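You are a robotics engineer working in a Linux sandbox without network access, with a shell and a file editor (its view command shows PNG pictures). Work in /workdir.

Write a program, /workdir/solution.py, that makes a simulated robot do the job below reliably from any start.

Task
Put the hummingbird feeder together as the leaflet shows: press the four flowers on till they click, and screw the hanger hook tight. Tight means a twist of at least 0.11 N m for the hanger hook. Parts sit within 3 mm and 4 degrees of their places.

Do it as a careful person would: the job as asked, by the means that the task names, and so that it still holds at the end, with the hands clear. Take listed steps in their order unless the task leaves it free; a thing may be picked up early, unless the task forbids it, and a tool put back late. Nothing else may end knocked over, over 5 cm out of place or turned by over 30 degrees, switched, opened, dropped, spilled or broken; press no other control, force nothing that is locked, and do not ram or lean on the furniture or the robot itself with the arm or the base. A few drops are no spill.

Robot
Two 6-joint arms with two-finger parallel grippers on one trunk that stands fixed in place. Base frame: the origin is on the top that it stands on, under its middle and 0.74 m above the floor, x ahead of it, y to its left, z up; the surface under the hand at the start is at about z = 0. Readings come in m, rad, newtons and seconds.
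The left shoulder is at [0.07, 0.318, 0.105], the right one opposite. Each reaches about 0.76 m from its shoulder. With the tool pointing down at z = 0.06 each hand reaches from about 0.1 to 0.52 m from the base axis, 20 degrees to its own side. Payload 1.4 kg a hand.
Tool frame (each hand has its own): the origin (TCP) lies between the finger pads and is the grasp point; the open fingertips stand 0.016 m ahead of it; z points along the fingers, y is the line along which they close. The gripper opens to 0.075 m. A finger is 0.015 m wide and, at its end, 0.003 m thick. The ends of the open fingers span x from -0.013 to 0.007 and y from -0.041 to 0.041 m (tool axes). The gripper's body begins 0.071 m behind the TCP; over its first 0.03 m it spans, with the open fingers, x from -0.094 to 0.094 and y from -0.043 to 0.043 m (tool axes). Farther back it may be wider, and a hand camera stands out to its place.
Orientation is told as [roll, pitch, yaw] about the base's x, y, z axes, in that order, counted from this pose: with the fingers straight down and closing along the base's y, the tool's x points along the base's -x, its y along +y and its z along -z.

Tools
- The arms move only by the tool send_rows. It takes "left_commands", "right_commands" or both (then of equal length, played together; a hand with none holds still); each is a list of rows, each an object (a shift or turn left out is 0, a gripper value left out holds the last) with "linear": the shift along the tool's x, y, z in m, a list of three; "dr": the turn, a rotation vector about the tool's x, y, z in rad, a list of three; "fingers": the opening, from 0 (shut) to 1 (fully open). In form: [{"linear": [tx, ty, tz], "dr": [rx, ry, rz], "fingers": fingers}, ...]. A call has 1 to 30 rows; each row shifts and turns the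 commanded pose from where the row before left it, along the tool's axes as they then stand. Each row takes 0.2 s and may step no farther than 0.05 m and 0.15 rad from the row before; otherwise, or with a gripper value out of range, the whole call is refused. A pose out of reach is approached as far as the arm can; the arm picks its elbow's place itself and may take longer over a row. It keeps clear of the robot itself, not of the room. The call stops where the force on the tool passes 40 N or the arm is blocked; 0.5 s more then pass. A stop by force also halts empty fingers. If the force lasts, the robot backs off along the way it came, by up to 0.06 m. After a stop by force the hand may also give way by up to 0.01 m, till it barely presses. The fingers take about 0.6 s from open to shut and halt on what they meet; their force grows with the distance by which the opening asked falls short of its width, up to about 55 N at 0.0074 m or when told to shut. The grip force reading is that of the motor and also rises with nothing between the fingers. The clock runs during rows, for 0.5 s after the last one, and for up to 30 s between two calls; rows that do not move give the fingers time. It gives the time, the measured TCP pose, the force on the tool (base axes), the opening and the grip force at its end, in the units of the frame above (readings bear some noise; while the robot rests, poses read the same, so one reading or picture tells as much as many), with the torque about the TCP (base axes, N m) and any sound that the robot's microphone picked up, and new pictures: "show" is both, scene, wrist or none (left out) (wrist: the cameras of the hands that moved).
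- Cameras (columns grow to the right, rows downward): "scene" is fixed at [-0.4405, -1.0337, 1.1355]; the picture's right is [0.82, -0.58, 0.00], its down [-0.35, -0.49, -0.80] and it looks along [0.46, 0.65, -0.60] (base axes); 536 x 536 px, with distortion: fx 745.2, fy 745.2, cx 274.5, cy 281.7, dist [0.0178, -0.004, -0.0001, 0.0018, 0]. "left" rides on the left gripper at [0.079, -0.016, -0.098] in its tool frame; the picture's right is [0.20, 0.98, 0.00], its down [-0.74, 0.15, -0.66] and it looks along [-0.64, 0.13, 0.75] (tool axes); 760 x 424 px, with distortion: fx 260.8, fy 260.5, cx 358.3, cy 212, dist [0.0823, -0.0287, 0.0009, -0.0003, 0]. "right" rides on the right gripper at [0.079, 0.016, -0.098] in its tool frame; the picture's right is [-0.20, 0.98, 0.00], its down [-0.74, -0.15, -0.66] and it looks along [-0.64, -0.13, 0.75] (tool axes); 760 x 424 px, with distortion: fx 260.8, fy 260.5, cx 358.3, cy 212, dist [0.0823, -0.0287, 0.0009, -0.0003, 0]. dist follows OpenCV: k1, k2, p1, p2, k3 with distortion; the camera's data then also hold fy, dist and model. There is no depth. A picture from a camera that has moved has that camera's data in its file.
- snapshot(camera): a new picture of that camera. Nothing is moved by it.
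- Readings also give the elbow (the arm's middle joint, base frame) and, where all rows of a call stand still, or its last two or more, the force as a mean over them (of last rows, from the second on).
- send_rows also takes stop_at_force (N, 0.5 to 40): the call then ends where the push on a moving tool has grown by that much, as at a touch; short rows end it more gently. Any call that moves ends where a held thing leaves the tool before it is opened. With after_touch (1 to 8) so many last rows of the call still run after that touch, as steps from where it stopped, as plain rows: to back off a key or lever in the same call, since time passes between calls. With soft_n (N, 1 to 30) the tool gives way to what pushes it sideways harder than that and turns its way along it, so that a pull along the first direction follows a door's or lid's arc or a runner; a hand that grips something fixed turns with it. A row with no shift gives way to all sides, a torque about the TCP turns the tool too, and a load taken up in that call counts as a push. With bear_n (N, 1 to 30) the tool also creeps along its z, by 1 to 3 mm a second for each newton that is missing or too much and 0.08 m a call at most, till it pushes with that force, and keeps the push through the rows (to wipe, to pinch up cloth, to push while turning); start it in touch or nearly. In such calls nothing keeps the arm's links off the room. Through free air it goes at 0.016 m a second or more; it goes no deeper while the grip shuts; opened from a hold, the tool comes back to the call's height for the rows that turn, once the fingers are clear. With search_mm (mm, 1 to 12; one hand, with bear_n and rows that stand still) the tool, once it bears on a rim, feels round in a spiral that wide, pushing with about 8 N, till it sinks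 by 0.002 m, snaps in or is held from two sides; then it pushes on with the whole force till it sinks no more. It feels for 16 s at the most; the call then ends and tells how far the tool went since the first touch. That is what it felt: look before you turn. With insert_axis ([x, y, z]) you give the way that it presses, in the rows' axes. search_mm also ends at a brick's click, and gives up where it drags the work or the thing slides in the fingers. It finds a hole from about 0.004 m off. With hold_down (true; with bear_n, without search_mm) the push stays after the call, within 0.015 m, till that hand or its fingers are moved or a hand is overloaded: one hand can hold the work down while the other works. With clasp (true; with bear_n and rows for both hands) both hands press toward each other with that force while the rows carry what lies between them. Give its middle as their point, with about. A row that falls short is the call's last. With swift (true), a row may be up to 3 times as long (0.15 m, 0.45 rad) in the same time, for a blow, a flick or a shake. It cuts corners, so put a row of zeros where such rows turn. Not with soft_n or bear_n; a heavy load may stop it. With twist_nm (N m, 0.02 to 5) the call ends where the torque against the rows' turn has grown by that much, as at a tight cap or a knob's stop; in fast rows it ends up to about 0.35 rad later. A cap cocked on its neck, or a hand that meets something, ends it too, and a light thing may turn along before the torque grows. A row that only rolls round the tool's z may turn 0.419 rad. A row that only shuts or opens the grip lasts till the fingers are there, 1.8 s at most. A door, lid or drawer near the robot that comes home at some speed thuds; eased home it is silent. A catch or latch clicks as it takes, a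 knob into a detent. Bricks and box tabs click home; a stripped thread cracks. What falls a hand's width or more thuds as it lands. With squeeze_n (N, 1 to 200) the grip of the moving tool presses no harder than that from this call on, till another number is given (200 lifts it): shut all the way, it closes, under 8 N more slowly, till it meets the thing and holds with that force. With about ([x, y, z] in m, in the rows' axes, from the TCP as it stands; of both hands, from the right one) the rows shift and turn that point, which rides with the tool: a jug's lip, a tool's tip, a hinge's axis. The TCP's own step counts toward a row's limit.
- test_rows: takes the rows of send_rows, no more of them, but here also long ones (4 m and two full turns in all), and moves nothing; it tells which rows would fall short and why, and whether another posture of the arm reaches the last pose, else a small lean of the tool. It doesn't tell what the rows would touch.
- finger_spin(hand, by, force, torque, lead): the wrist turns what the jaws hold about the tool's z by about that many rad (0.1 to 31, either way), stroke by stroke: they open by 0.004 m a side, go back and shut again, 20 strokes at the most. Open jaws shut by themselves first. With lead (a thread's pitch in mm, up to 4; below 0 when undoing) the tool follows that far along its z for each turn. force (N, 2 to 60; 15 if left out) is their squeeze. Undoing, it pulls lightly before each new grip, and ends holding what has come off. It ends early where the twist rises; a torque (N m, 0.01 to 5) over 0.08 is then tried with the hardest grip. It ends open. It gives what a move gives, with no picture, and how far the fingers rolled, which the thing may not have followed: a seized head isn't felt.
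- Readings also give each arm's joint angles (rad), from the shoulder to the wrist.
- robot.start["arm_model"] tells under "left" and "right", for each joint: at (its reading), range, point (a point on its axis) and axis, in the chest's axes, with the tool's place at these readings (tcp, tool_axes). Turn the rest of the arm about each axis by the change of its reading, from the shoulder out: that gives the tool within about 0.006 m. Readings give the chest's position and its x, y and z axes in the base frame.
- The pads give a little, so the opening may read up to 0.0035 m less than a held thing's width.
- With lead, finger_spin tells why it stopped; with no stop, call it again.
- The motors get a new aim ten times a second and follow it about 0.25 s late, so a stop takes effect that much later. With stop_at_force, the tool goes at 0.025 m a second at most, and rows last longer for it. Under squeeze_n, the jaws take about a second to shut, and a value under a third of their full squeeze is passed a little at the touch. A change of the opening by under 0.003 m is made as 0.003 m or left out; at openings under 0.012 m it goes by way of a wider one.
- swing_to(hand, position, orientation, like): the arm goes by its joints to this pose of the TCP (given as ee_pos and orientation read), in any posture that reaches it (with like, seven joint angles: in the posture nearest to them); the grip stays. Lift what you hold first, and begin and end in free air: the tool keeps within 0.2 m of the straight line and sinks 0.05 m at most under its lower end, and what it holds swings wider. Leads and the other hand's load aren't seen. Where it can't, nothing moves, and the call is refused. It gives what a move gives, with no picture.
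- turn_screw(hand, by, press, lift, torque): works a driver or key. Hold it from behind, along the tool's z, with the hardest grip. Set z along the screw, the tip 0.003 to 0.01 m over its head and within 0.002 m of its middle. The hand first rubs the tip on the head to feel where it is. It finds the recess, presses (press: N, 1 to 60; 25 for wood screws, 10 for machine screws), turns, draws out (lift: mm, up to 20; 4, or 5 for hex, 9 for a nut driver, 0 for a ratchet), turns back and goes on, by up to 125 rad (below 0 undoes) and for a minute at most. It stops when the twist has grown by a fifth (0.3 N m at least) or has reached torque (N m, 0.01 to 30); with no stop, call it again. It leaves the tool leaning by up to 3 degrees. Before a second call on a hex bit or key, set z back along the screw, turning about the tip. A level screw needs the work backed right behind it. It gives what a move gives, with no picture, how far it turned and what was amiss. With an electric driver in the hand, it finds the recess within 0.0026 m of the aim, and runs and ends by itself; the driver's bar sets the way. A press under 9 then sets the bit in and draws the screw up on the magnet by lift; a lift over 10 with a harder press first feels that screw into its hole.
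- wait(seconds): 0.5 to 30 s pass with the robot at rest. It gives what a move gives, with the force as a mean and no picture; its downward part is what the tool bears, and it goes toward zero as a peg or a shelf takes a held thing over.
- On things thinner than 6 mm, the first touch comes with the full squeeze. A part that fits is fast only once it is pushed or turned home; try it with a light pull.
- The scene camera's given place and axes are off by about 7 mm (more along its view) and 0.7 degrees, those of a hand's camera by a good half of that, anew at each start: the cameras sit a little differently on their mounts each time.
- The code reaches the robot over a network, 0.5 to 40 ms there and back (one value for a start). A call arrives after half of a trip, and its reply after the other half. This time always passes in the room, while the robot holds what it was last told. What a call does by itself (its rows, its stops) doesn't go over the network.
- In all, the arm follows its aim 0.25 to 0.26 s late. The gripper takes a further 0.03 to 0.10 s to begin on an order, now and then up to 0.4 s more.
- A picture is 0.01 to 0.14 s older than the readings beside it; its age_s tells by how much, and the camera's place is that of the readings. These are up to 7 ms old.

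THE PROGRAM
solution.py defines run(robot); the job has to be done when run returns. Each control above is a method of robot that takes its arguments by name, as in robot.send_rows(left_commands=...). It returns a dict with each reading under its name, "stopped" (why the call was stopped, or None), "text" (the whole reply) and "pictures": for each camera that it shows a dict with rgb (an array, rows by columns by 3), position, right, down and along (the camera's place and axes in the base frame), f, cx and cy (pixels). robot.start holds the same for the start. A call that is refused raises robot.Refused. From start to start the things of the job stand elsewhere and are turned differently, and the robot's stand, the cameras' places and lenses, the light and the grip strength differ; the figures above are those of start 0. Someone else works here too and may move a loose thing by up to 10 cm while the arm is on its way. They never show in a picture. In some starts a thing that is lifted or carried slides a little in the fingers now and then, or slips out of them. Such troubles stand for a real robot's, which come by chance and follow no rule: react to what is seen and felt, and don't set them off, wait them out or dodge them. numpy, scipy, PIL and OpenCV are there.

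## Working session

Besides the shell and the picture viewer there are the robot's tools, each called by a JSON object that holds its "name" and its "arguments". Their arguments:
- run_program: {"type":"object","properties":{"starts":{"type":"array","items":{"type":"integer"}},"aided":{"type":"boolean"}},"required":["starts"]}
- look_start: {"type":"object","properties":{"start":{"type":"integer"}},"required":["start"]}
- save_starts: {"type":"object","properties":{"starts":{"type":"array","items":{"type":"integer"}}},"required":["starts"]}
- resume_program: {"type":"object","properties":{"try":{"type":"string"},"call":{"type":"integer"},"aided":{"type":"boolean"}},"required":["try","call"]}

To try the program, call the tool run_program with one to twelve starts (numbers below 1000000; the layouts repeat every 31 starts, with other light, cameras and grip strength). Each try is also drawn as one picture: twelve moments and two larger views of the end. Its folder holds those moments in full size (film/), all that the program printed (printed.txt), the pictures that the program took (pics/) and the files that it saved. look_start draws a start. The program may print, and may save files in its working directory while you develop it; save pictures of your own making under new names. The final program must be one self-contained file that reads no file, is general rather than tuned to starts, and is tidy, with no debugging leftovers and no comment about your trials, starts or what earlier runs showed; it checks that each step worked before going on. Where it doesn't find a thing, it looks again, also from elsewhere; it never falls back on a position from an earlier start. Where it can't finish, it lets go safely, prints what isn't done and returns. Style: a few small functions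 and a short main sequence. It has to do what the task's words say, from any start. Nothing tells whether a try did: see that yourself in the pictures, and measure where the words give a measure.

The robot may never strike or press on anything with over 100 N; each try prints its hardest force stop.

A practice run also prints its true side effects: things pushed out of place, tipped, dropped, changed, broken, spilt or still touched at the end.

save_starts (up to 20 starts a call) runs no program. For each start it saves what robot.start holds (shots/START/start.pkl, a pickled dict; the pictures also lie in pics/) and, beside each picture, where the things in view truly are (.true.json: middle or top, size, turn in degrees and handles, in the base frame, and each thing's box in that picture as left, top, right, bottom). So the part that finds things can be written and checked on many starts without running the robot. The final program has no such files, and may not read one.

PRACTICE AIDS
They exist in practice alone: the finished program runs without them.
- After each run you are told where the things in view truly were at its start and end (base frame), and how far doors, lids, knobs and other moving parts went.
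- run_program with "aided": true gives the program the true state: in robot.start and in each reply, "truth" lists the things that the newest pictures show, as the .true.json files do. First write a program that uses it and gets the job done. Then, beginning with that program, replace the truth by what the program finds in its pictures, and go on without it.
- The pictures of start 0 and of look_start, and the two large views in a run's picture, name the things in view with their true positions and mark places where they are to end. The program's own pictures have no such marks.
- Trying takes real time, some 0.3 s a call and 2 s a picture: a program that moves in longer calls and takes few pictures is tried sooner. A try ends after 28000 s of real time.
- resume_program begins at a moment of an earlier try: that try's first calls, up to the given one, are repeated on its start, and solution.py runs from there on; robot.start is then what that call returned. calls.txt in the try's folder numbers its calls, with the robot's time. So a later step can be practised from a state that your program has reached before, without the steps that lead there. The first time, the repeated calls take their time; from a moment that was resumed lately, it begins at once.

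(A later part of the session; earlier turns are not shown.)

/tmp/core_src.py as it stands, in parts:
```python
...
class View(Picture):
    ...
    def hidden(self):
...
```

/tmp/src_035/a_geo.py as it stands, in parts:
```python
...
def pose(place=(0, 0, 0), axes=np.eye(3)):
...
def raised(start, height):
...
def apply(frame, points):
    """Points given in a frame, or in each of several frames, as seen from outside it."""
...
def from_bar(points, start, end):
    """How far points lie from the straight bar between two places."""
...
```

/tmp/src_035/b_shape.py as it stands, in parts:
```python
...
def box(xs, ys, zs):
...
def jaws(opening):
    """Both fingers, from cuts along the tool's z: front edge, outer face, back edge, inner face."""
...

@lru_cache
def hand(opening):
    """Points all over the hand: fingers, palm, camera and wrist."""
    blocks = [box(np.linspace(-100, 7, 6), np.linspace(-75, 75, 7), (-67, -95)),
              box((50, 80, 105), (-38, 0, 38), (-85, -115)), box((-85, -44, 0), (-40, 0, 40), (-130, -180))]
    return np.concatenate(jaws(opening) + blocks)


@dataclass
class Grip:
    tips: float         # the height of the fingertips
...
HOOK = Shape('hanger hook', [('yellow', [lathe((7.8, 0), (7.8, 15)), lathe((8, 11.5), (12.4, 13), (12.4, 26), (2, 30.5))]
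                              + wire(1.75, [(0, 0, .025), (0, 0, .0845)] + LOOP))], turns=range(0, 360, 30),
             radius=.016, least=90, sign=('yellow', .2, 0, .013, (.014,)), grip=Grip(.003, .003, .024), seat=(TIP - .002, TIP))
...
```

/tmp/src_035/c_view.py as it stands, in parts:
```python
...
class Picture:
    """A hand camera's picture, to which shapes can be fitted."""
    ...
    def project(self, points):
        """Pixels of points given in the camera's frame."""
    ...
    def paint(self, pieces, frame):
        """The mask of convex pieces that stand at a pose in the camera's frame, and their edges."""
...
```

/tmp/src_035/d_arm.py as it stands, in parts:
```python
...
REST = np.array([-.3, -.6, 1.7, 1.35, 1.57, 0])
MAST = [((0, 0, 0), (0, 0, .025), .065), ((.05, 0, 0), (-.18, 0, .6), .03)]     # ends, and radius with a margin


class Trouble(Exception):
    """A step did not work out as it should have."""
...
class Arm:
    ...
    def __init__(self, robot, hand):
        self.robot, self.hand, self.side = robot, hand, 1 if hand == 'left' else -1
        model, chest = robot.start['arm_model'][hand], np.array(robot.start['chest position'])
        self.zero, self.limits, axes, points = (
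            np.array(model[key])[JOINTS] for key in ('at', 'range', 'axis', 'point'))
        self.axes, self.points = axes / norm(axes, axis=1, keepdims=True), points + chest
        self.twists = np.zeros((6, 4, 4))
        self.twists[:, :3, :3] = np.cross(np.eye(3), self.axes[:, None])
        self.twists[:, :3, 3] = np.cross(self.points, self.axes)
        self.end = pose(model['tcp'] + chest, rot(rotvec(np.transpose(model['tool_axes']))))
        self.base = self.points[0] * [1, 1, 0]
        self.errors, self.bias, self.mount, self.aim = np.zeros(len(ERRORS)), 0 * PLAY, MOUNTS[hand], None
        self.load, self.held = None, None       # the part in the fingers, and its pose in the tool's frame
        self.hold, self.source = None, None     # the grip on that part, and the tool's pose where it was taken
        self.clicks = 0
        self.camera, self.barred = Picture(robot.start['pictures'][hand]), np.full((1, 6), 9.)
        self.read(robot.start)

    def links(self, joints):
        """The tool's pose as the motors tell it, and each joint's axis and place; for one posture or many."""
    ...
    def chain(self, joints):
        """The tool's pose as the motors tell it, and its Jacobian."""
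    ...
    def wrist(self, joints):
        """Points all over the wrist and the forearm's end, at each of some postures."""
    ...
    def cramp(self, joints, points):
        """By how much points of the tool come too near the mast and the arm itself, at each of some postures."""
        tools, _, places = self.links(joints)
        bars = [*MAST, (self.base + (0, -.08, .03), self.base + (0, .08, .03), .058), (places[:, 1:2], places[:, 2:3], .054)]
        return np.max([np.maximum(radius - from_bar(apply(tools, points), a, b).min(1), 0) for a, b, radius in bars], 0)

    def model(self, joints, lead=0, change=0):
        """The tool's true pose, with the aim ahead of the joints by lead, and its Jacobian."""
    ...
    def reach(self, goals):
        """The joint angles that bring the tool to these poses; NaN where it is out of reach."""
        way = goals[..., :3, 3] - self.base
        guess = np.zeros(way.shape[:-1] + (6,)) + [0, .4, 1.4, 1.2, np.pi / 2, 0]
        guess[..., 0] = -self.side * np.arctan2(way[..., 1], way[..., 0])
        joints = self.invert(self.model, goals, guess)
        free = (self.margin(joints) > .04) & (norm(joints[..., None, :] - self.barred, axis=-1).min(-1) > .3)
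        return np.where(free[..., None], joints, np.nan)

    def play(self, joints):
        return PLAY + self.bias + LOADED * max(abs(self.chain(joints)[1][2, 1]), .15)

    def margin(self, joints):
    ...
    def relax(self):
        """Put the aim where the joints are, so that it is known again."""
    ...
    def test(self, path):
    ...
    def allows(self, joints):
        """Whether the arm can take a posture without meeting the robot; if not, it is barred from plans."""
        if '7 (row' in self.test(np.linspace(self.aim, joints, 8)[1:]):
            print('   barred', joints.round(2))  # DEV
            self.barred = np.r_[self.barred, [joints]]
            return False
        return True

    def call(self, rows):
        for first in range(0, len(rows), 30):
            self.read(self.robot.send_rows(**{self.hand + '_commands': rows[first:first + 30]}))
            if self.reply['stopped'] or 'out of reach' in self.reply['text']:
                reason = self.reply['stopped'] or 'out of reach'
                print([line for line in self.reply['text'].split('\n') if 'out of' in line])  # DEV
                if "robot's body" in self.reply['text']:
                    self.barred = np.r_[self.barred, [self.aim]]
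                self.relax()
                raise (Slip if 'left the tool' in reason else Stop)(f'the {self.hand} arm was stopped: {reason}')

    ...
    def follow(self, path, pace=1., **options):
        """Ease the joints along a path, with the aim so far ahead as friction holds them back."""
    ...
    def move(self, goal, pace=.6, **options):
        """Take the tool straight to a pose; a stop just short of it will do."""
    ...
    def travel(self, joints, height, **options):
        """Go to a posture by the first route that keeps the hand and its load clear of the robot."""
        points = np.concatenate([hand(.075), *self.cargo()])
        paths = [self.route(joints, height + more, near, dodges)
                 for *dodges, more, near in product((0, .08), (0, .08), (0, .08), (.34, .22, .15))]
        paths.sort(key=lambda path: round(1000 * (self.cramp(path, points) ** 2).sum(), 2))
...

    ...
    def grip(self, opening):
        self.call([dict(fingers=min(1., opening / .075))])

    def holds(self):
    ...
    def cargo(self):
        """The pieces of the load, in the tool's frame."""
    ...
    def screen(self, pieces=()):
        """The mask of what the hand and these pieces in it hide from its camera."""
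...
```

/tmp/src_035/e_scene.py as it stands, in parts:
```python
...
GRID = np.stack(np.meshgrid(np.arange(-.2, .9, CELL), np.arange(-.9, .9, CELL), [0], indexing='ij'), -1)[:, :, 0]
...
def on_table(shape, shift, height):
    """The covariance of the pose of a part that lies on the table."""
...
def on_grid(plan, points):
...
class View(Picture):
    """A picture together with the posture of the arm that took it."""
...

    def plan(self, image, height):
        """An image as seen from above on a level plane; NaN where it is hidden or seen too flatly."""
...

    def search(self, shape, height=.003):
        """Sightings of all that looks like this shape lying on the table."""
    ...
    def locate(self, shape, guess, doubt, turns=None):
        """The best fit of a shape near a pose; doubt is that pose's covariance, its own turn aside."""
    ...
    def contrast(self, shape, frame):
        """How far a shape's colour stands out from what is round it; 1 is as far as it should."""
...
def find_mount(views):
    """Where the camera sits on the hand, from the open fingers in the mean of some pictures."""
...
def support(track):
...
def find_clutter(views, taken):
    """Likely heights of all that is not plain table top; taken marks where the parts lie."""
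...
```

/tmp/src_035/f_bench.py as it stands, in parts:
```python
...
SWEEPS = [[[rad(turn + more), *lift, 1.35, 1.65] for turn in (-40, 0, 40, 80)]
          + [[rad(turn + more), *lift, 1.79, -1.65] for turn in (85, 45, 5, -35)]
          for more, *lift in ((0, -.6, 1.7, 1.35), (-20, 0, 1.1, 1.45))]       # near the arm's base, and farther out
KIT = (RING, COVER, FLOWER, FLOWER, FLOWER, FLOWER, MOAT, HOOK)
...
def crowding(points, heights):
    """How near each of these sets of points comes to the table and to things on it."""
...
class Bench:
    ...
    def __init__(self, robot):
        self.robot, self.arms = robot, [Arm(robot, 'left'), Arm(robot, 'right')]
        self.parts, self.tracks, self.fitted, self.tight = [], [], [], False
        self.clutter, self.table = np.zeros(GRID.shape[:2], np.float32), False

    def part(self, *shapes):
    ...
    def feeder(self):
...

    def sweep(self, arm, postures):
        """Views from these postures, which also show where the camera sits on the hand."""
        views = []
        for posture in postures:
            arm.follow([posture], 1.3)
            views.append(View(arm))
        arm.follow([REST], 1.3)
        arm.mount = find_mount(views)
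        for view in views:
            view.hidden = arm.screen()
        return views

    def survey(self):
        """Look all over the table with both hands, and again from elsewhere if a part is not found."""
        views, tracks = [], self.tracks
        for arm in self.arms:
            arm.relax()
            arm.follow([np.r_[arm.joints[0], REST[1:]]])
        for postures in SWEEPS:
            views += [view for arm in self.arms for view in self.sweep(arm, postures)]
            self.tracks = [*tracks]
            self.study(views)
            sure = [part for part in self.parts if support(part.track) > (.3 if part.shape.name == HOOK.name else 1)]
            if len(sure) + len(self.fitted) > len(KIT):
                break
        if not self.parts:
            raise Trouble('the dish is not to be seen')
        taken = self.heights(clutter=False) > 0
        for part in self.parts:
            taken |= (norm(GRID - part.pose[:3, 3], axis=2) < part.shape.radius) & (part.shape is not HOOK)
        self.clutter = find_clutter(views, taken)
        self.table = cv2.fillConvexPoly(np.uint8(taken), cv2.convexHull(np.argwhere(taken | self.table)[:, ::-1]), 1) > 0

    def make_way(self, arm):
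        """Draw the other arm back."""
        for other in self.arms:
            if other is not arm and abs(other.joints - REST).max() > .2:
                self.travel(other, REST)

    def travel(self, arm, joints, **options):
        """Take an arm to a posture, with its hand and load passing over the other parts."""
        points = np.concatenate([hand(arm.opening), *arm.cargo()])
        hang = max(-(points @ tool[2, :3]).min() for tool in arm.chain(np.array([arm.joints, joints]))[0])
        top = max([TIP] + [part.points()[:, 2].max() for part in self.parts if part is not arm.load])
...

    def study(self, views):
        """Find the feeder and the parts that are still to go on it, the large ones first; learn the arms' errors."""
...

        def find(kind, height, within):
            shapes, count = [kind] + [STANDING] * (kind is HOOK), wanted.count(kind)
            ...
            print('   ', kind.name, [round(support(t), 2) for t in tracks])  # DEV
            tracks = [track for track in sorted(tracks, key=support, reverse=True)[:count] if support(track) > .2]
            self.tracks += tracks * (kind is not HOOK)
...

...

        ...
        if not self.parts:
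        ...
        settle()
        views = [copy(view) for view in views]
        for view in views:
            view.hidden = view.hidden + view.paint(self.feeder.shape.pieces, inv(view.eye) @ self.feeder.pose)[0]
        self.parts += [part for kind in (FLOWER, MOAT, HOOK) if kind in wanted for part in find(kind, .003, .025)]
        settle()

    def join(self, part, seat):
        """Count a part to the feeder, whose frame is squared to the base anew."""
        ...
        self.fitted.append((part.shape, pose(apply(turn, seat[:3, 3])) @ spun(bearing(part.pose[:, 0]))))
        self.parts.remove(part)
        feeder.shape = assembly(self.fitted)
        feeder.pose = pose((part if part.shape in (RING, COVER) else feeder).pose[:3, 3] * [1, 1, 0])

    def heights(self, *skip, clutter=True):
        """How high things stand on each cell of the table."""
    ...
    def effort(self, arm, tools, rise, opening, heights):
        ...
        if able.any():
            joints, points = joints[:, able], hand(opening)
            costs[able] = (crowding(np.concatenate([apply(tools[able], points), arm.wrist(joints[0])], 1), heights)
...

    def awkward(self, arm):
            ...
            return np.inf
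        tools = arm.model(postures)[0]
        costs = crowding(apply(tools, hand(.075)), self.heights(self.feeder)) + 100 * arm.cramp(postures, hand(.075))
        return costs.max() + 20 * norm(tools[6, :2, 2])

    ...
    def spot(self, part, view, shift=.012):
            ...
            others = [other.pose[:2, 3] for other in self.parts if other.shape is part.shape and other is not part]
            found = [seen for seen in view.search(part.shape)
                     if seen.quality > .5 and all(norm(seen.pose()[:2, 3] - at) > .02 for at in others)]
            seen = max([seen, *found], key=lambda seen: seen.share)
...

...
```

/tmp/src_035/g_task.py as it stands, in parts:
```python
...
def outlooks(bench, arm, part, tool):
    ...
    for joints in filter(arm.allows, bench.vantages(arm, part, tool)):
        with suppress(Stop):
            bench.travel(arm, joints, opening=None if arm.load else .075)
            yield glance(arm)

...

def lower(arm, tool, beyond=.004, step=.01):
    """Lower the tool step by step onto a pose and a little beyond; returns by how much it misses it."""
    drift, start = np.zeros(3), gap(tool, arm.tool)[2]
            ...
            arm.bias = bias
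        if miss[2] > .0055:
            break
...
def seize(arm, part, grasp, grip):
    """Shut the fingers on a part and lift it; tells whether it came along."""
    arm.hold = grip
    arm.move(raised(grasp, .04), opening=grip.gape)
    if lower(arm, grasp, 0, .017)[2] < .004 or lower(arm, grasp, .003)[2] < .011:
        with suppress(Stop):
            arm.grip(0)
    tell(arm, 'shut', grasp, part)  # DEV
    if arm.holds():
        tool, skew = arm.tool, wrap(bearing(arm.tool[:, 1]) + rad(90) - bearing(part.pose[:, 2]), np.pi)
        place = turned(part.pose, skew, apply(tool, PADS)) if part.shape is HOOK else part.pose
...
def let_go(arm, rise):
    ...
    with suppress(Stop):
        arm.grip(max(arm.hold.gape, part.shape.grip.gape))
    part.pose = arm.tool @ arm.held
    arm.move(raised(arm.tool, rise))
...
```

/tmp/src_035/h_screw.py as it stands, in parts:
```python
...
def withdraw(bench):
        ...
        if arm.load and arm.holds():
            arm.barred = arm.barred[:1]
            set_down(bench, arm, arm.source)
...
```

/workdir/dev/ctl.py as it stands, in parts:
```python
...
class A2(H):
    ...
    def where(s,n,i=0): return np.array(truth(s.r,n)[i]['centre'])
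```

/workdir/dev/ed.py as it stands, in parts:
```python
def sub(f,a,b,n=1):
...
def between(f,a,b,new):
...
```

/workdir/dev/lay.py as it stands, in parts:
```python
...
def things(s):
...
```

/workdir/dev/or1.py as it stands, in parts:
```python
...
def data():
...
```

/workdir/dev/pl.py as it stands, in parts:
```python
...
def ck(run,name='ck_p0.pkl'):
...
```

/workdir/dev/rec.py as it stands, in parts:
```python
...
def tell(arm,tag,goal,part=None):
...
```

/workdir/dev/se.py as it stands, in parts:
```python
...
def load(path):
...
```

```bash
cd /workdir/dev; python calls.py 035_start90 421 425 | cut -c1-200; python calls.py 035_start90 460 463 | cut -c1-200; cat > or6.py <<'P'
import pickle,numpy as np
from pl import *
from scipy.optimize import least_squares
T,J,y,side,away,why,short,only7,LP=pickle.load(open('/tmp/or.pkl','rb'))
B=ck('/workdir/runs/035_start79');L,R=B.arms
def upper(a,Js):
    t,_,p=a.links(Js);d=1000*from_bar(apply(t,hand(.05)),p[:,1:2],p[:,2:3]);return d.min(1).round(),hand(.05)[d.argmin(1)].round(3)
print(upper(R,np.array([[0.02,0.18,2.42,1.17,1.38,0.17],[0.01,0.14,2.4,1.22,1.38,0.17],[0.01,0.1,2.35,1.34,1.38,0.18],[.09,.16,2.27,1.38,1.68,-.18],[0.28,0.29,2.33,1.22,1.38,0.24]])))
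for op in (.075,.04):
  pts=1000*apply(T,hand(op)).astype(np.float32);b=np.array([60,-300,0.])
  x0=np.array([80,30,60, 15,60,120,60, 25,65, 0,-200,50, 0, 50.])
  def dist(x):
    bars=[(b+(0,-x[0],x[1]),b+(0,x[0],x[1]),x[2]),(b+(0,0,x[4]),b+(x[3],0,x[5]),x[6]),((0,0,0),(0,0,x[7]),x[8]),((x[9],0,0),(x[10],0,600),x[11])]
    d=[from_bar(pts,np.float32(p),np.float32(q)).min(1)-r for p,q,r in bars]
    dd=np.c_[np.cos(away),np.sin(away),0*away];p=b+20*dd+(0,0,105);q=p+200*(-np.sin(.6)*dd+(0,0,np.cos(.6)))
    d.append(from_bar(pts,np.float32(p[:,None]),np.float32(q[:,None])).min(1)-x[13]+1e3*(side<0));return np.array(d)
  x=x0
  for s in (6,3):
    def res(x): m=dist(x).min(0)*np.where(y,1,-1)/s;return np.r_[np.sqrt(np.log1p(np.logaddexp(0,m))+1e-9),(x-x0)/40]
    x=least_squares(res,x,x_scale=10,jac=lambda x:(lambda r:np.transpose([(res(x+.3*e)-r)/.3 for e in np.eye(len(x))]))(res(x)),max_nfev=10).x
  d=dist(x).min(0);print(op,'wrong',((d<0)!=y).mean().round(3),x.round(),[(a,round(y[(d>=a)&(d<a+5)].mean(),2)) for a in range(-15,25,5)],flush=True)
P
time python or6.py
```

```text
421 snapshot left 0r tNone
422 send_rows left 12r t605.1 p[ 0.136 -0.233  0.068] w0.05 j[1.17 0.99 0.87 1.18 0.87 1.78]
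423 send_rows left 4r t606.5 p[ 0.136 -0.239  0.066] w0.05 j[1.17 0.99 0.87 1.14 0.88 1.78]
424 send_rows left 4r t607.8 p[ 0.136 -0.239  0.064] w0.05 j[1.17 0.99 0.87 1.14 0.88 1.78]
425 send_rows left 1r t608.5 p[ 0.136 -0.239  0.064] w0.05 j[1.17 0.99 0.87 1.14 0.88 1.78]
460 send_rows right 5r t655.3 p[ 0.134 -0.236  0.05 ] w0.05 j[0.27 0.2  2.28 1.34 1.38 0.24]
461 send_rows right 5r t656.9 p[ 0.132 -0.236  0.038] w0.05 j[0.27 0.23 2.31 1.28 1.38 0.24]
462 send_rows right 5r t658.4 p[ 0.133 -0.237  0.023] w0.05 j[0.27 0.28 2.33 1.22 1.38 0.24]
463 send_rows right 1r t659.8 p[ 0.133 -0.237  0.023] w0.0284 j[0.27 0.28 2.33 1.22 1.38 0.23]
(array([ 4.,  4.,  6., 16., 22.]), array([[ 0.105, -0.038, -0.085],
       [ 0.105, -0.038, -0.085],
       [ 0.105, -0.038, -0.085],
       [ 0.105,  0.038, -0.085],
       [ 0.105, -0.038, -0.085]]))
0.075 wrong 0.103 [  69.   34.   46.    6.   24.  116.   47.    9.   58.  -27. -197.   51.    0.   34.] [(-15, 0.92), (-10, 0.83), (-5, 0.65), (0, 0.37), (5, 0.15), (10, 0.09), (15, 0.05), (20, 0.07)]
0.04 wrong 0.13 [  77.   33.   49.    1.   56.  119.   50.    0.   67.  -29. -197.   52.    0.   38.] [(-15, 0.86), (-10, 0.74), (-5, 0.6), (0, 0.44), (5, 0.23), (10, 0.15), (15, 0.14), (20, 0.06)]
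real	1m50.502s
user	1m50.302s
sys	0m0.120s
```

```bash
cd /workdir; grep -v barred runs/035_start91/log.txt | cut -c1-170 | grep -E "take|shut|Trouble|found|checkpoint p|out of|^    feeder fl|lower \[" | sed -E 's/ +/ /g; s/ dish \[[^]]*\]//' | head -70; rm -rf /tmp/sv; (cd dev; time python sv.py ../runs/035_start91 2>&1 | tail -3); ls /tmp/sv; cat dev/fo.py
```

```text
found [('dish', 3.6), ('ring', 2.1), ('over', 3.5)]
 feeder flower [5.12, 1.22, 0.58, 0.59, 0.1, 0.07, 0.06]
found [('dish', 3.6), ('ring', 2.1), ('over', 3.5), ('ower', 5.1), ('ower', 1.2), ('ower', 0.6), ('ower', 0.6), ('moat', 3.2), ('hook', 0.8)]
found [('dish', 6.7), ('ring', 5.4), ('over', 9.2)]
 feeder flower [7.48, 3.17, 2.31, 0.82, 0.69, 0.3, 0.18]
found [('dish', 6.7), ('ring', 5.4), ('over', 9.2), ('ower', 7.5), ('ower', 3.2), ('ower', 2.3), ('ower', 0.8), ('moat', 5.4), ('hook', 1.7)]
; ring [ 0. -10.]; cover [-20. -11.]; lower [-10. -1.]; lower [-20. -6.]; lower [-18. -1.]; lower [-20. 2.]; moat [-2. 1.]; hook [ 8. -15.]; 
== checkpoint p0 call 126 t 215 cpu 56 real 351
 take perch ring right cost 0.22 pitch 0 [0.68 0.27 1.95 0.9 1.55 0.93] 0.021
 [141 261s] shut e[-0.1 0.8 3.6] 0.9d f[-2 0 4] w4.0 | true z 0 tilt 1
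== checkpoint p1 call 164 t 290 cpu 60 real 439
 take feeder cover right cost 0.24 pitch 10 [-0.46 0.46 1.62 0.86 1.57 -0.05] 0.052
 [179 304s] shut e[ 0.4 -0.3 0. ] 0.1d f[3 0 6] w32.2 | true z 0 tilt 0
== checkpoint p2 call 208 t 338 cpu 62 real 513
 take feeder flower left cost 2.50 pitch 30 [ 1.33 0.95 0.88 0.97 1.27 -0.62] 0.05
 take feeder flower left cost 2.55 pitch 30 [ 1.36 0.87 1.02 0.83 1.39 -0.36] 0.05
 take feeder flower left cost 2.62 pitch 40 [ 1.33 0.72 1.36 0.48 1.31 -0.34] 0.05
 take feeder flower left cost 2.75 pitch 40 [ 1.3 0.79 1.22 0.64 1.15 -0.6 ] 0.05
["left hand out of reach, approached as far as the arm can: row 6 (row 6: the arm would meet the robot's body; short by 0.019 m and 0.0 rad)"]
Trouble: the left arm was stopped: out of reach.
found [('eder', 2.1)]
 feeder flower [5.44, 1.13, 0.59, 0.29, 0.17, 0.14, 0.13]
found [('eder', 2.1), ('ower', 5.4), ('ower', 1.1), ('ower', 0.6), ('ower', 0.3), ('moat', 3.4), ('hook', 1.1)]
found [('eder', 4.4)]
 feeder flower [7.78, 3.12, 2.35, 0.92, 0.78, 0.21, 0.25]
found [('eder', 4.4), ('ower', 7.8), ('ower', 3.1), ('ower', 2.3), ('ower', 0.9), ('moat', 5.5), ('hook', 1.8)]
lower [-9. -0.]; lower [-21. -8.]; lower [-18. -3.]; lower [255. 455.]; moat [-2. 1.]; hook [ 9. -15.]; 
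== checkpoint p2 call 372 t 593 cpu 111 real 839
 take feeder flower right cost 3.52 pitch -20 [ 1.11 -0.14 2.49 1.08 1.71 -0.55] 0.05
 take feeder flower right cost 5.12 pitch -20 [-0.07 -0.23 2.56 1.08 1.34 0.57] 0.05
 take feeder flower left cost 5.37 pitch 30 [ 1.39 0.85 1.07 0.77 1.53 -0.1 ] 0.05
 take feeder flower left cost 5.53 pitch 40 [ 1.38 0.69 1.41 0.4 1.51 -0.09] 0.05
 take feeder flower left cost 5.77 pitch 40 [ 1.28 0.93 0.95 0.93 1.02 -0.9 ] 0.05
Trouble: the feeder flower is not where it was.
found [('eder', 2.4)]
 feeder flower [5.24, 1.36, 0.75, 0.51, 0.19, 0.21, 0.09]
found [('eder', 2.4), ('ower', 5.2), ('ower', 1.4), ('ower', 0.7), ('ower', 0.5), ('moat', 2.8), ('hook', 0.7)]
found [('eder', 4.4)]
 feeder flower [7.06, 3.34, 2.2, 0.95, 0.74, 0.29, 0.1]
found [('eder', 4.4), ('ower', 7.1), ('ower', 3.3), ('ower', 2.2), ('ower', 1.0), ('moat', 4.0), ('hook', 1.5)]
lower [-10. -3.]; lower [-21. -5.]; lower [-19. -2.]; lower [254. 455.]; moat [-2. 4.]; hook [ 9. -12.]; 
== checkpoint p2 call 525 t 858 cpu 153 real 1145
 take feeder flower left cost 4.99 pitch 30 [1.44 0.9 0.98 0.85 1.82 0.4 ] 0.05
 take feeder flower left cost 5.18 pitch 40 [ 1.28 0.95 0.91 0.94 1.02 -0.89] 0.05
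 [552 917s] shut e[-0.4 -0.2 0.7] 0.4d f[-2 3 4] w28.4 | true z 0 tilt 0
 take feeder flower right cost 0.15 pitch 0 [ 1.14 0.34 1.84 0.93 1.54 -0.02] 0.05
 [584 962s] shut e[ 0. -0.2 1.4] 0.7d f[0 2 6] w28.4 | true z 0 tilt 0
== checkpoint p3 call 609 t 992 cpu 160 real 1310
 take feeder flower right cost 0.18 pitch 0 [-0.6 0.27 1.94 0.91 1.57 -0.71] 0.05
 [622 1006s] shut e[ 1.1 1.1 -0.4] 0.3d f[-1 0 3] w28.2 | true z 0 tilt 1
== checkpoint p4 call 647 t 1037 cpu 163 real 1377
 take feeder flower right cost 0.16 pitch 0 [-0.92 -0.09 2.32 0.88 1.58 -0.25] 0.05
 [661 1052s] shut e[-0.5 0.4 -0.1] 0.4d f[0 2 6] w28.4 | true z 0 tilt 0
== checkpoint p5 call 696 t 1095 cpu 165 real 1474
 take feeder flower left cost 4.76 pitch 20 [0.27 0.26 1.95 0.71 1.8 0.57] 0.05
Trouble: the feeder flower is not where it was.
found [('eder', 2.3)]
 feeder flower [0.43, 0.13, 0.14, 0.1]
found [('eder', 2.3), ('ower', 0.4), ('moat', 2.9), ('hook', 0.7)]
found [('eder', 4.0)]
 feeder flower [1.17, 0.69, 0.16, 0.23]
found [('eder', 4.0), ('ower', 1.2), ('moat', 4.2), ('hook', 1.9)]
lower [ 48. 433.]; moat [-3. 4.]; hook [ 7. -10.]; 
== checkpoint p5 call 848 t 1331 cpu 206 real 1778
 take feeder flower left cost 4.95 pitch -10 [ 0.45 0.45 1.74 1.07 1.79 -1.32] 0.05
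 take feeder flower left cost 38.24 pitch 30 [0.57 0.64 1.43 0.64 1.78 0.32] 0.05
 take feeder flower right cost 54.27 pitch 30 [0.65 0.79 1.16 0.72 1.84 0.48] 0.05
 [900 1411s] shut e[-5.2 1.8 34.4] 0.5d f[-2 2 8] w49.8 | true z 46 tilt 0 off [0 0] t0
 take feeder flower right cost 56.72 pitch 30 [0.65 0.79 1.14 0.73 1.84 0.48] 0.05
Trouble: the feeder flower is not where it was.
035_start91_1043.pkl
035_start91_1135.pkl
035_start91_1191.pkl
035_start91_126.pkl
035_start91_310.pkl
035_start91_372.pkl
035_start91_465.pkl
035_start91_525.pkl
035_start91_63.pkl
035_start91_786.pkl
035_start91_848.pkl
035_start91_987.pkl
"""offline fits"""
import sys,pickle,glob;sys.path.insert(0,'/workdir/dev')
import rec
C=rec.build();from core import *
from mont import montage
class FV(View):
    eye=None
    def __init__(s,e):
        Picture.__init__(s,rec.load_pic(e['file']));s.eye=e['eye'];s.arm=s.joints=s.lead=None
        s.hidden=np.unpackbits(e['hidden'])[:424*760].reshape(424,760).astype(np.float32)
def fits(*runs): return [e for r in runs for f in sorted(glob.glob(f'/workdir/runs/{r}/fits.pkl')) for e in pickle.load(open(f,'rb'))]
def draw(c,tag='',W=620,H=420):
    if not len(c.dev_rows): return np.zeros((9,9,3),np.uint8)
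    R=c.dev_rows;uv=R[:,6:8];b=np.array([*np.maximum(uv.min(0)-12,0),*(uv.max(0)+12)]).astype(int)
    im=c.data['rgb'][b[1]:b[3],b[0]:b[2],::-1];k=min(W/im.shape[1],H/im.shape[0]);im=cv2.resize(im,None,fx=k,fy=k,interpolation=cv2.INTER_CUBIC)
    for q,o in zip(uv,R[:,5]): cv2.circle(im,tuple(np.round((q-b[:2])*k+(k-1)/2).astype(int)),1,(0,255,0) if abs(o)<1 else (255,0,0),-1)
    cv2.putText(im,tag,(3,14),0,.5,(255,255,255));return im
real	5m5.170s
user	5m1.948s
sys	0m0.525s
```

```bash
cd /workdir/dev; cat > w1.py <<'P'
from se import *
B,views,T=load('/tmp/sv/035_start91_372.pkl');F=[(.148,-.248),(.174,-.451),(.103,-.536),(.294,-.484)]
print([t['centre'] for t in T if 'flower' in t['name']])
ims=[]
for f in F:
    row=[]
    for v in views:
        p=apply(inv(v.eye),np.array([*f,.008])+[-.015,-.003,0]);uv=v.project(p)
        if p[2]>.05 and 20<uv[0]<740 and 20<uv[1]<404 and not v.hidden[int(uv[1]),int(uv[0])]:
            s=v.locate(FLOWER,pose((f[0]-.015,f[1]-.003,0)),on_table(FLOWER,.012,.003));x,y=uv.astype(int)
            im=cv2.resize(v.data['rgb'][y-20:y+20,x-20:x+20,::-1],(130,130),interpolation=cv2.INTER_CUBIC);cv2.putText(im,f's{s.share:.2f} c{v.contrast(FLOWER,s.frame):.2f}',(1,12),0,.42,(255,0,0));row.append((norm(p),im))
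    row=[im for _,im in sorted(row,key=lambda r:r[0])][:9];ims.append(np.hstack(row+[np.zeros((130,130,3),np.uint8)]*(9-len(row))))
cv2.imwrite('a.png',np.vstack(ims))
P
python w1.py
```

```text
[[0.148, -0.248, 0.008], [0.174, -0.451, 0.008], [0.103, -0.536, 0.008], [0.294, -0.484, 0.008]]
```

View /workdir/dev/a.png

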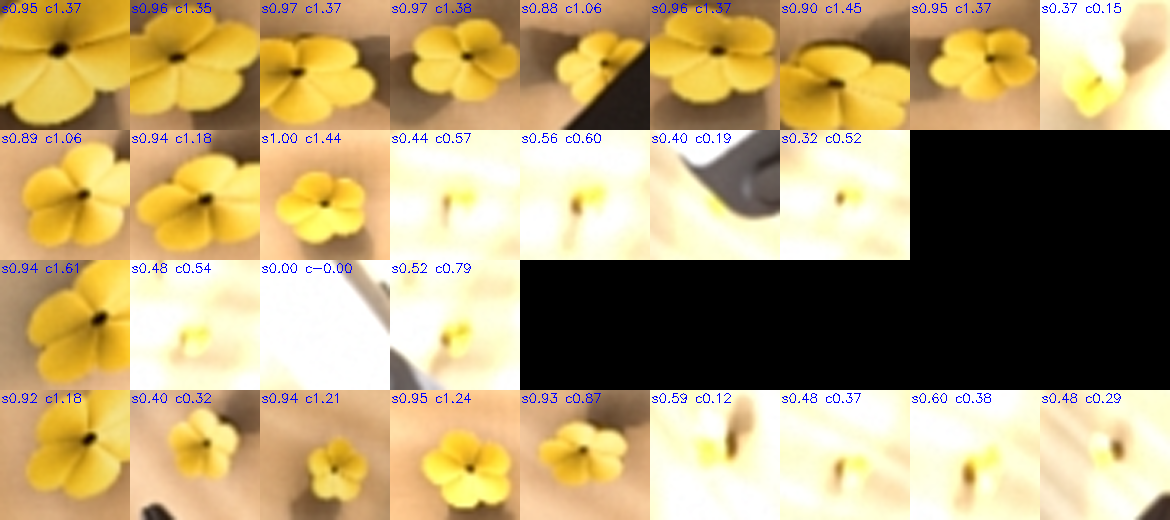

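View /workdir/runs/035_start86/film.png

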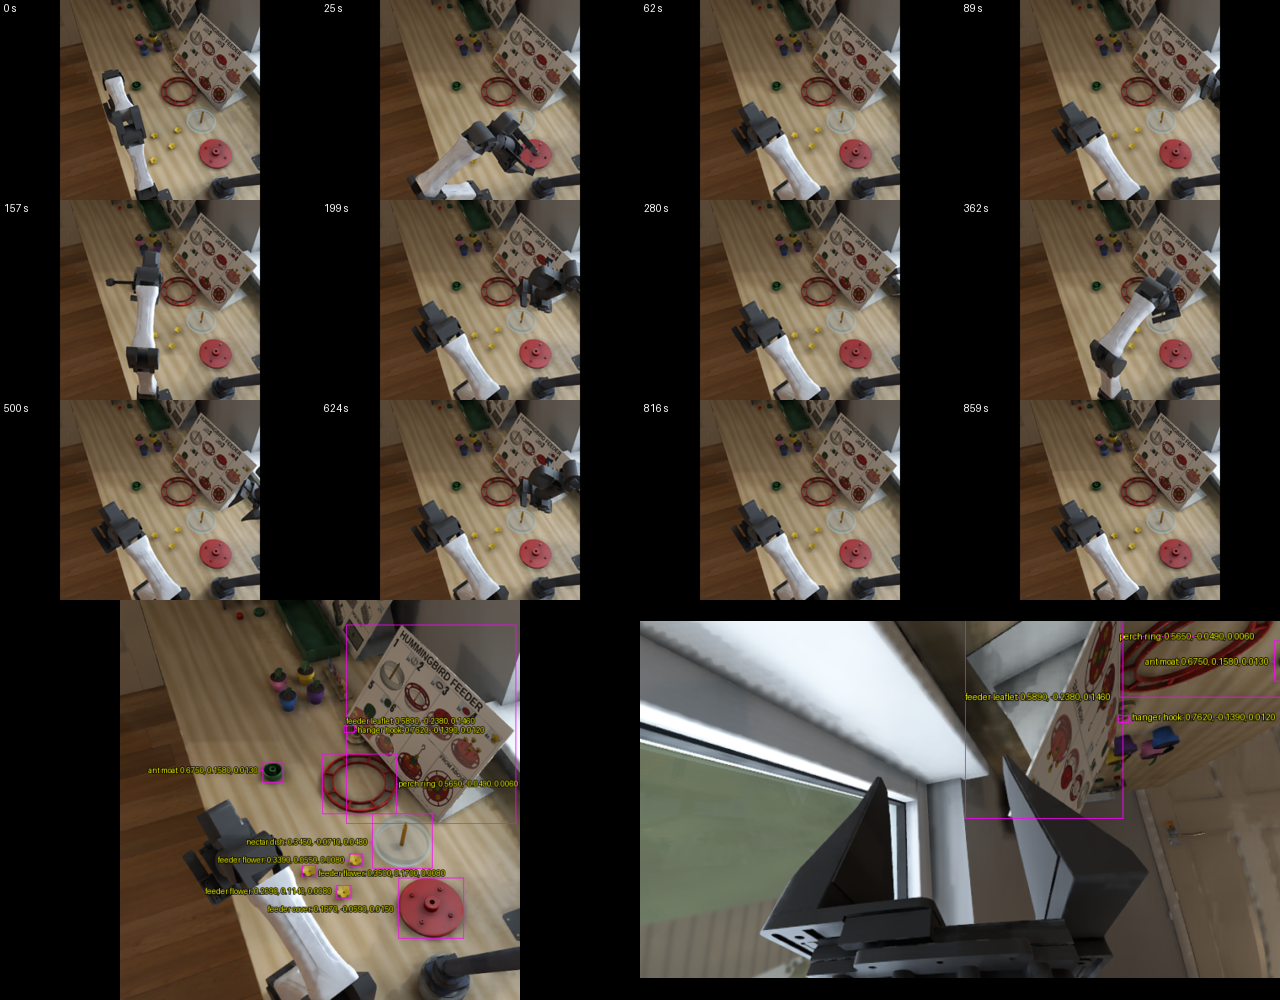

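```bash
cd /workdir; python dev/calls.py 035_start86 118 128 | cut -c1-330; python - <<'P'
import sys;sys.path.insert(0,'dev')
from lay import things
print([(t['name'],t['centre'],t['size'],t['yaw']) for t in things(24)])
P
grep -E "found|Trouble" runs/035_start86/log.txt | head -8
```

```text
118 wait right 0r t204.5 p[ 0.403 -0.229  0.346] w0.075 j[ 0.43 -0.    1.11  1.44  1.79 -1.67]
119 wait right 0r t205.5 p[ 0.403 -0.229  0.346] w0.075 j[ 0.43 -0.    1.11  1.44  1.79 -1.67]
120 wait right 0r t206.5 p[ 0.403 -0.229  0.346] w0.075 j[ 0.43 -0.    1.11  1.44  1.79 -1.67]
121 snapshot right 0r tNone
122 send_rows right 9r t208.8 p[ 0.37  -0.467  0.348] w0.075 j[-0.26  0.    1.1   1.44  1.79 -1.65]
123 wait right 0r t209.9 p[ 0.37  -0.467  0.348] w0.075 j[-0.26  0.    1.1   1.44  1.79 -1.65]
124 wait right 0r t210.9 p[ 0.37  -0.467  0.348] w0.075 j[-0.26  0.    1.1   1.44  1.79 -1.65]
125 snapshot right 0r tNone
126 send_rows right 10r t212.8 p[ 0.318 -0.533  0.351] w0.075 j[-0.53 -0.02  1.11  1.44  1.74 -1.68]stops so far: 1, the hardest at 58 N stopped in row 7 (right hand): the force on the tool passed its limit at 58 N (the readings are from after the stop); the commanded pose is now the measured one
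127 swing_to right 0r t213.6 p[ 0.318 -0.532  0.351] w0.075 j[-0.52 -0.02  1.11  1.44  1.75 -1.68]stops so far: 1, the hardest at 58 N
128 send_rows right 1r t214.3 p[ 0.318 -0.532  0.351] w0.075 j[-0.52 -0.02  1.11  1.44  1.75 -1.68]stops so far: 1, the hardest at 58 N
[('nectar dish', [0.345, -0.071, 0.048], [0.145, 0.145, 0.096], -91.0), ('perch ring', [0.565, -0.049, 0.006], [0.196, 0.196, 0.011], -176.0), ('feeder cover', [0.167, -0.059, 0.015], [0.144, 0.144, 0.029], 173.0), ('ant moat', [0.675, 0.158, 0.013], [0.051, 0.051, 0.026], 139.0), ('feeder flower', [0.35, 0.17, 0.008], [0.03, 0.03, 0.016], -47.0), ('feeder flower', [0.23, 0.217, 0.008], [0.03, 0.03, 0.016], -68.0), ('feeder flower', [0.269, 0.114, 0.008], [0.03, 0.03, 0.016], 175.0), ('feeder flower', [0.339, 0.055, 0.008], [0.03, 0.03, 0.016], 30.0), ('hanger hook', [0.762, -0.139, 0.012], [0.031, 0.025, 0.117], -169.0), ('feeder leaflet', [0.589, -0.238, 0.146], [0.42, 0.193, 0.265], -168.0)]
found [('dish', 4.3), ('ring', 2.2), ('over', 8.0)]
found [('dish', 4.3), ('ring', 2.2), ('over', 8.0), ('ower', 6.6), ('ower', 4.9), ('ower', 4.7), ('ower', 3.7), ('moat', 3.0)]
Trouble: the right arm was stopped: stopped in row 7 (right hand): the force on the tool passed its limit at 58 N (the readings are from after the stop); the commanded pose is now the measured one.
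found [('dish', 6.3), ('ring', 3.6), ('over', 8.0)]
found [('dish', 6.3), ('ring', 3.6), ('over', 8.0), ('ower', 6.1), ('ower', 4.8), ('ower', 4.7), ('ower', 4.2), ('moat', 3.1), ('hook', 0.2)]
Trouble: the right arm was stopped: stopped in row 7 (right hand): the force on the tool passed its limit at 59 N (the readings are from after the stop); the commanded pose is now the measured one.
found [('dish', 4.1), ('ring', 3.5), ('over', 7.9)]
found [('dish', 4.1), ('ring', 3.5), ('over', 7.9), ('ower', 5.9), ('ower', 4.5), ('ower', 4.4), ('ower', 4.1), ('moat', 2.2)]
```

```bash
cd /workdir/dev; cat > w2.py <<'P'
from pl import *
seen={}
for r in sorted(glob.glob('/workdir/runs/03[0-5]_*'),reverse=True):
    L=int(r.split('start')[1])%31
    if L in seen or not os.path.exists(r+'/ck_p0.pkl'): continue
    try: B=ck(r)
    except Exception as e: continue
    seen[L]=1;o=[]
    for a in B.arms:
        P=apply(a.chain(np.array(SWEEPS[1]))[0],hand(.075));h=on_grid(B.clutter,P);o.append(' '.join('%2.0f'%(100*x) for x in h.max(1)))
    print(L,r[-11:],' | '.join(o))
a=B.arms[1];print([np.hypot(*(apply(a.chain(np.array(S))[0],hand(.075))[...,:2]-a.base[:2]).T).max().round(2) for S in SWEEPS],[apply(a.chain(np.array(S))[0],hand(.075))[...,2].min().round(2) for S in SWEEPS])
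P
python w2.py | sort -n; grep -c "^found" ../runs/03[25]_*/log.txt | sed 's/.*runs.//; s/.log.txt//' | tr '\n' ' '; for r in ../runs/03[25]_*; do grep -m1 "checkpoint p0" $r/log.txt | awk '{printf $5" "}'; done
```

```text
0 030_start31  3  0  0  0  0  0  0  4 | 28 19  0  0  0  0 28 28
[0.26, 0.39] [0.28, 0.31]
1 032_start63  9  7  0  0  0  0  6  9 | 19  0  0  0  0  0  0 23
2 032_start64  3  2  0  0  0  0  3  2 |  9  5  2  2  2  2  8 16
3 032_start65 12  0  0  0  0  0  0 27 | 28 22  6  0  0  5 26 28
4 035_start97 28 26  7  2  4  7 28 19 |  3  0  0  1  0  0  0  5
5 032_start67  3  1  0  0  0  0  2  3 | 20  5  1  0  0  3 17 28
6 030_start37  4  0  0  0  0  0  3  3 | 11  6  0  0  0  0 10 21
7 030_start38  7  8  0  0  0  0  8  7 |  8  0  0  0  0  0  0 20
8 032_start70  5  0  0  0  0  1  0  4 | 11  5  0  0  0  0  5 22
9 032_start71 15  0  0  0  0  0  0 28 | 27 16  5  0  0  4 20 28
10 032_start72  5  1  0  1  1  0  1  1 |  3  5  0  1  1  0  5  4
11 032_start73  1  0  0  0  0  0  0  0 |  6  5  0  0  0  0  5  6
12 035_start74  9  0  0  0  0  0  1 25 | 26 19  0  0  0  3 23 28
13 032_start75  3  0  0  0  0  0  3  3 | 19  4  0  0  0  0 17 22
14 35_start107  1  0  0  0  0  0  0  3 | 22 24  0  0  0  0 27 24
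15 030_start46  4  0  0  0  0  0  0  4 |  8  5  0  0  0  0  7 20
16 035_start78 13  0  0  0  0  0  2 28 |  7  4  0  0  2  0  4 20
17 035_start79 19 28  8  1  1 15 28  7 |  3  0  0  2  2  0  0  3
18 030_start49 24 15  6  0  0  6 25 14 |  0  2  0  0  0  2  4  2
19 035_start81  0  0  0  0  0  0  0  1 | 11  6  0  0  0  0 10 24
20 030_start51  6  2  0  0  0  0  6  4 | 28  4  0  0  0  0 18 28
21 032_start83 23 28  7  0  0 13 28  7 |  3  0  0  0  2  0  0  3
22 035_start84  3  0  0  0  0  0  3  3 | 28  4  0  0  0  0 16 28
23 032_start85  4  0  0  0  0  0  3  5 | 18  5  0  0  0  0 11 28
25 035_start87  3  0  0  0  0  0  1  3 |  8  6  0  0  0  0  5 21
26 030_start57  3  0  0  0  0  0  0  3 | 11  5  2  0  0  1  5 24
27 030_start58  3  0  0  0  1  0  0  3 |  8  2  0  1  1  0  4 21
28 035_start90 23 28  8  0  0 15 28  6 |  1  0  0  0  0  0  0 11
29 035_start91 28 28  2  3  1  5 28 12 |  1  3  0  1  0  4  3  2
30 035_start92  3  0  0  0  0  0  0  3 |  8  5  0  0  0  0  5 22
032_start63:4 032_start64:8 032_start65:2 032_start66:10 032_start67:6 032_start70:6 032_start71:4 032_start72:4 032_start73:6 032_start75:2 032_start83:4 032_start85:8 035_start107:12 035_start74:2 035_start78:6 035_start79:8 035_start81:2 035_start84:2 035_start86:8 035_start87:4 035_start90:6 035_start91:24 035_start92:2 035_start97:2 63 65 64 66 62 66 62 127 125 69 64 64 125 64 67 65 68 63 69 65 126 67 64 
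```

```bash
cd /workdir; python - <<'P'
import sys;sys.path.insert(0,'dev')
from ed import *
# hand points by side
between('b_shape.py','@lru_cache\ndef hand(','@dataclass\nclass Grip','''@lru_cache
def hand(opening, side):
    """Points all over the left (1) or right (-1) hand: fingers, palm, camera and wrist."""
    blocks = [box(np.linspace(-100, 7, 6), np.linspace(-75, 75, 7), (-67, -95)),
              box((50, 80, 105), side * np.array([-40, -16, 10]), (-85, -115)),
              box((-85, -44, 0), (-40, 0, 40), (-130, -180))]
    return np.concatenate(jaws(opening) + blocks)


''')
sub('d_arm.py','''        bars = [*MAST, (self.base + (0, -.08, .03), self.base + (0, .08, .03), .058), (places[:, 1:2], places[:, 2:3], .054)]
        return np.max([np.maximum(radius - from_bar(apply(tools, points), a, b).min(1), 0) for a, b, radius in bars], 0)
''','''        bars = [(base + a, base + b, radius) for base in (self.base, self.base * [1, -1, 1]) for a, b, radius in FOOT]
        points, bars = apply(tools, points), [*bars, *MAST, (places[:, 1:2], places[:, 2:3], .054)]
        return np.max([np.maximum(radius - from_bar(points, a, b).min(1), 0) for a, b, radius in bars], 0)
''')
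sub('d_arm.py','''By how much points of the tool come too near the mast and the arm itself, at each of some postures.''','''By how much points of the tool come too near the robot itself, at each of some postures.''')
sub('d_arm.py','''radius with a margin
''','''radius with a margin
FOOT = [((0, -.072, .033), (0, .072, .033), .058), ((0, 0, .03), (.006, 0, .12), .059)]     # of each arm
''')
sub('d_arm.py','''    def play(self, joints):''','''    def points(self, opening=.075):
        """Points all over the hand and its load, in the tool's frame."""
        return np.concatenate([hand(opening, self.side), *self.cargo()])

    def play(self, joints):''')
sub('d_arm.py','''        points = np.concatenate([hand(.075), *self.cargo()])
        paths =''','''        points = self.bulk()
        paths =''')
sub('d_arm.py','def points(self, opening=.075)','def bulk(self, opening=.075)')
sub('d_arm.py','''        """Whether the arm can take a posture without meeting the robot; if not, it is barred from plans."""
        if '7 (row' in self.test(np.linspace(self.aim, joints, 8)[1:]):
            print('   barred', joints.round(2))  # DEV
            self.barred = np.r_[self.barred, [joints]]
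            return False
        return True
''','''        """Whether the arm can take a posture without meeting the robot; if not, it is barred from plans."""
        free = '7 (row' not in self.test(np.linspace(self.aim, joints, 8)[1:])
        if not free:
            self.barred.append(joints)
            print('   barred', joints.round(2))  # DEV
        return free
''')
sub('d_arm.py','''                if "robot's body" in self.reply['text']:
                    self.barred = np.r_[self.barred, [self.aim]]
''','''                if 'would meet' in self.reply['text']:
                    self.barred.append(self.aim)
''')
sub('d_arm.py','''        free = (self.margin(joints) > .04) & (norm(joints[..., None, :] - self.barred, axis=-1).min(-1) > .3)
''','''        free = self.margin(joints) > .04
        for posture in self.barred:
            free &= norm(joints - posture, axis=-1) > .3
''')
sub('d_arm.py','''        self.clicks = 0
        self.camera, self.barred = Picture(robot.start['pictures'][hand]), np.full((1, 6), 9.)
''','''        self.clicks, self.barred = 0, []        # the clicks heard, and the postures to keep away from
        self.camera = Picture(robot.start['pictures'][hand])
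''')
sub('d_arm.py','''        self.call([dict(fingers=min(1., opening / .075))])
''','''        with suppress(Stop):
            self.call([dict(fingers=min(1., opening / .075))])
''')
sub('f_bench.py','''        points = np.concatenate([hand(arm.opening), *arm.cargo()])
''','''        points = arm.bulk(arm.opening)
''')
sub('f_bench.py','joints[:, able], hand(opening)','joints[:, able], hand(opening, arm.side)')
sub('f_bench.py','''        tools = arm.model(postures)[0]
        costs = crowding(apply(tools, hand(.075)), self.heights(self.feeder)) + 100 * arm.cramp(postures, hand(.075))
''','''        tools, points = arm.model(postures)[0], arm.bulk()
        costs = crowding(apply(tools, points), self.heights(self.feeder)) + 100 * arm.cramp(postures, points)
''')
between('f_bench.py','    def sweep(self','    def make_way','''    def sweep(self, arm, postures):
        """Views from those of the postures that are not over anything tall."""
        views, under = [], on_grid(self.clutter, apply(arm.chain(np.array(postures))[0], arm.bulk()))
        with suppress(Stop):
            for posture in np.array(postures)[under.max(1) < .15]:
                arm.follow([posture], 1.3)
                views.append(View(arm))
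        arm.follow([np.r_[arm.joints[0], REST[1:4], arm.joints[4:]], REST], 1.3)
        return views

    def survey(self):
        """Look all over the table with both hands, and again from elsewhere if a part is not found."""
        views, tracks, self.clutter = [], self.tracks, 0 * self.clutter
        for arm in self.arms:
            arm.relax()
            arm.follow([np.r_[arm.joints[0], REST[1:]]])
        for postures in SWEEPS:
            for arm in self.arms:
                views += self.sweep(arm, postures)
                arm.mount = find_mount([view for view in views if view.arm is arm])
            for view in views:
                view.hidden = view.arm.screen()
            self.tracks = [*tracks]
            self.study(views)
            if self.parts:
                self.chart(views)
            sure = [part for part in self.parts if support(part.track) > (.3 if part.shape.name == HOOK.name else 1)]
            if len(sure) + len(self.fitted) > len(KIT):
                break
        if not self.parts:
            raise Trouble('the dish is not to be seen')

    def chart(self, views):
        """Map the clutter, and the part of the table that is known to bear things."""
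        taken = self.heights(clutter=False) > 0
        for part in self.parts:
            taken |= (norm(GRID - part.pose[:3, 3], axis=2) < part.shape.radius) & (part.shape is not HOOK)
        self.clutter, hull = find_clutter(views, taken), cv2.convexHull(np.argwhere(taken | self.table)[:, ::-1])
        self.table = cv2.fillConvexPoly(np.uint8(taken), hull, 1) > 0

''')
sub('f_bench.py','''        def find(kind, height, within):''','''        def worth(track):
            missed = sum(norm((track[0].pose() - place)[:2, 3]) < .03 for shape, place in self.missed
                         for seen in track[:1] if seen.shape is shape)
            return sum(seen.quality ** 10 for seen in track) / 30 ** missed

        def find(kind, height, within):''')
sub('f_bench.py','''[track for track in sorted(tracks, key=support, reverse=True)[:count] if support(track) > .2]''','''sorted((track for track in tracks if support(track) > .2), key=worth, reverse=True)[:count]''')
sub('f_bench.py','''        views = [copy(view) for view in views]
        for view in views:
            view.hidden = view.hidden + view.paint(self.feeder.shape.pieces, inv(view.eye) @ self.feeder.pose)[0]
''','''        views = [view.without(self.feeder) for view in views]
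''')
sub('e_scene.py','''    def plan(self, image, height):''','''    def without(self, part):
        """This view with a part hidden."""
        view = copy(self)
        view.hidden = self.hidden + self.paint(part.shape.pieces, inv(self.eye) @ part.pose)[0]
        return view

    def plan(self, image, height):''')
sub('f_bench.py','''            found = [seen for seen in view.search(part.shape)
''','''            found = [seen for seen in (view if part is self.feeder else view.without(self.feeder)).search(part.shape)
''')
sub('f_bench.py','''        self.parts, self.tracks, self.fitted, self.tight = [], [], [], False
''','''        self.parts, self.tracks, self.fitted, self.tight = [], [], [], False
        self.missed = []        # shapes and poses at which a close look found nothing
''')
sub('f_bench.py','''        self.parts.remove(part)
''','''        self.parts.remove(part)
        for arm in self.arms:
            arm.barred = []
''')
sub('g_task.py','''            return view
    raise Trouble(f'the {part.shape.name} is not where it was')''','''            return view
    bench.missed.append((part.shape, part.pose))
    raise Trouble(f'the {part.shape.name} is not where it was')''')
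sub('g_task.py','''def lower(arm, tool, beyond=.004, step=.01):
    """Lower the tool step by step onto a pose and a little beyond; returns by how much it misses it."""''','''def lower(arm, tool, beyond=.004, step=.01, lag=.0055):
    """Lower the tool in steps to a little beyond a pose, or till it lags; returns by how much it misses the pose."""''')
sub('g_task.py','if miss[2] > .0055:','if miss[2] > lag:')
between('g_task.py','''    arm.hold = grip
''','''    tell(arm, 'shut', grasp''','''    arm.hold = grip
    try:
        arm.move(raised(grasp, .04), opening=grip.gape)
    except Stop:
        return arm.barred.append(arm.reach(grasp))
    if lower(arm, grasp, 0, .017)[2] < .004 or lower(arm, grasp, .003, lag=.013)[2] < .011:
        arm.grip(0)
''')
sub('g_task.py','''    with suppress(Stop):
        arm.grip(max(arm.hold.gape, part.shape.grip.gape))
''','''    arm.grip(max(arm.hold.gape, part.shape.grip.gape))
''')
sub('h_screw.py','arm.barred = arm.barred[:1]','arm.barred = []')
P
grep -n "hand(" src/*.py; grep -n "barred" src/*.py
```

```text
src/b_shape.py:39:def hand(opening, side):
src/d_arm.py:113:        return np.concatenate([hand(opening, self.side), *self.cargo()])
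src/f_bench.py:213:            joints, points = joints[:, able], hand(opening, arm.side)
src/d_arm.py:47:        self.clicks, self.barred = 0, []        # the clicks heard, and the postures to keep away from
src/d_arm.py:107:        for posture in self.barred:
src/d_arm.py:151:        """Whether the arm can take a posture without meeting the robot; if not, it is barred from plans."""
src/d_arm.py:154:            self.barred.append(joints)
src/d_arm.py:155:            print('   barred', joints.round(2))  # DEV
src/d_arm.py:165:                    self.barred.append(self.aim)
src/f_bench.py:198:            arm.barred = []
src/g_task.py:72:        return arm.barred.append(arm.reach(grasp))
src/h_screw.py:86:            arm.barred = []
```

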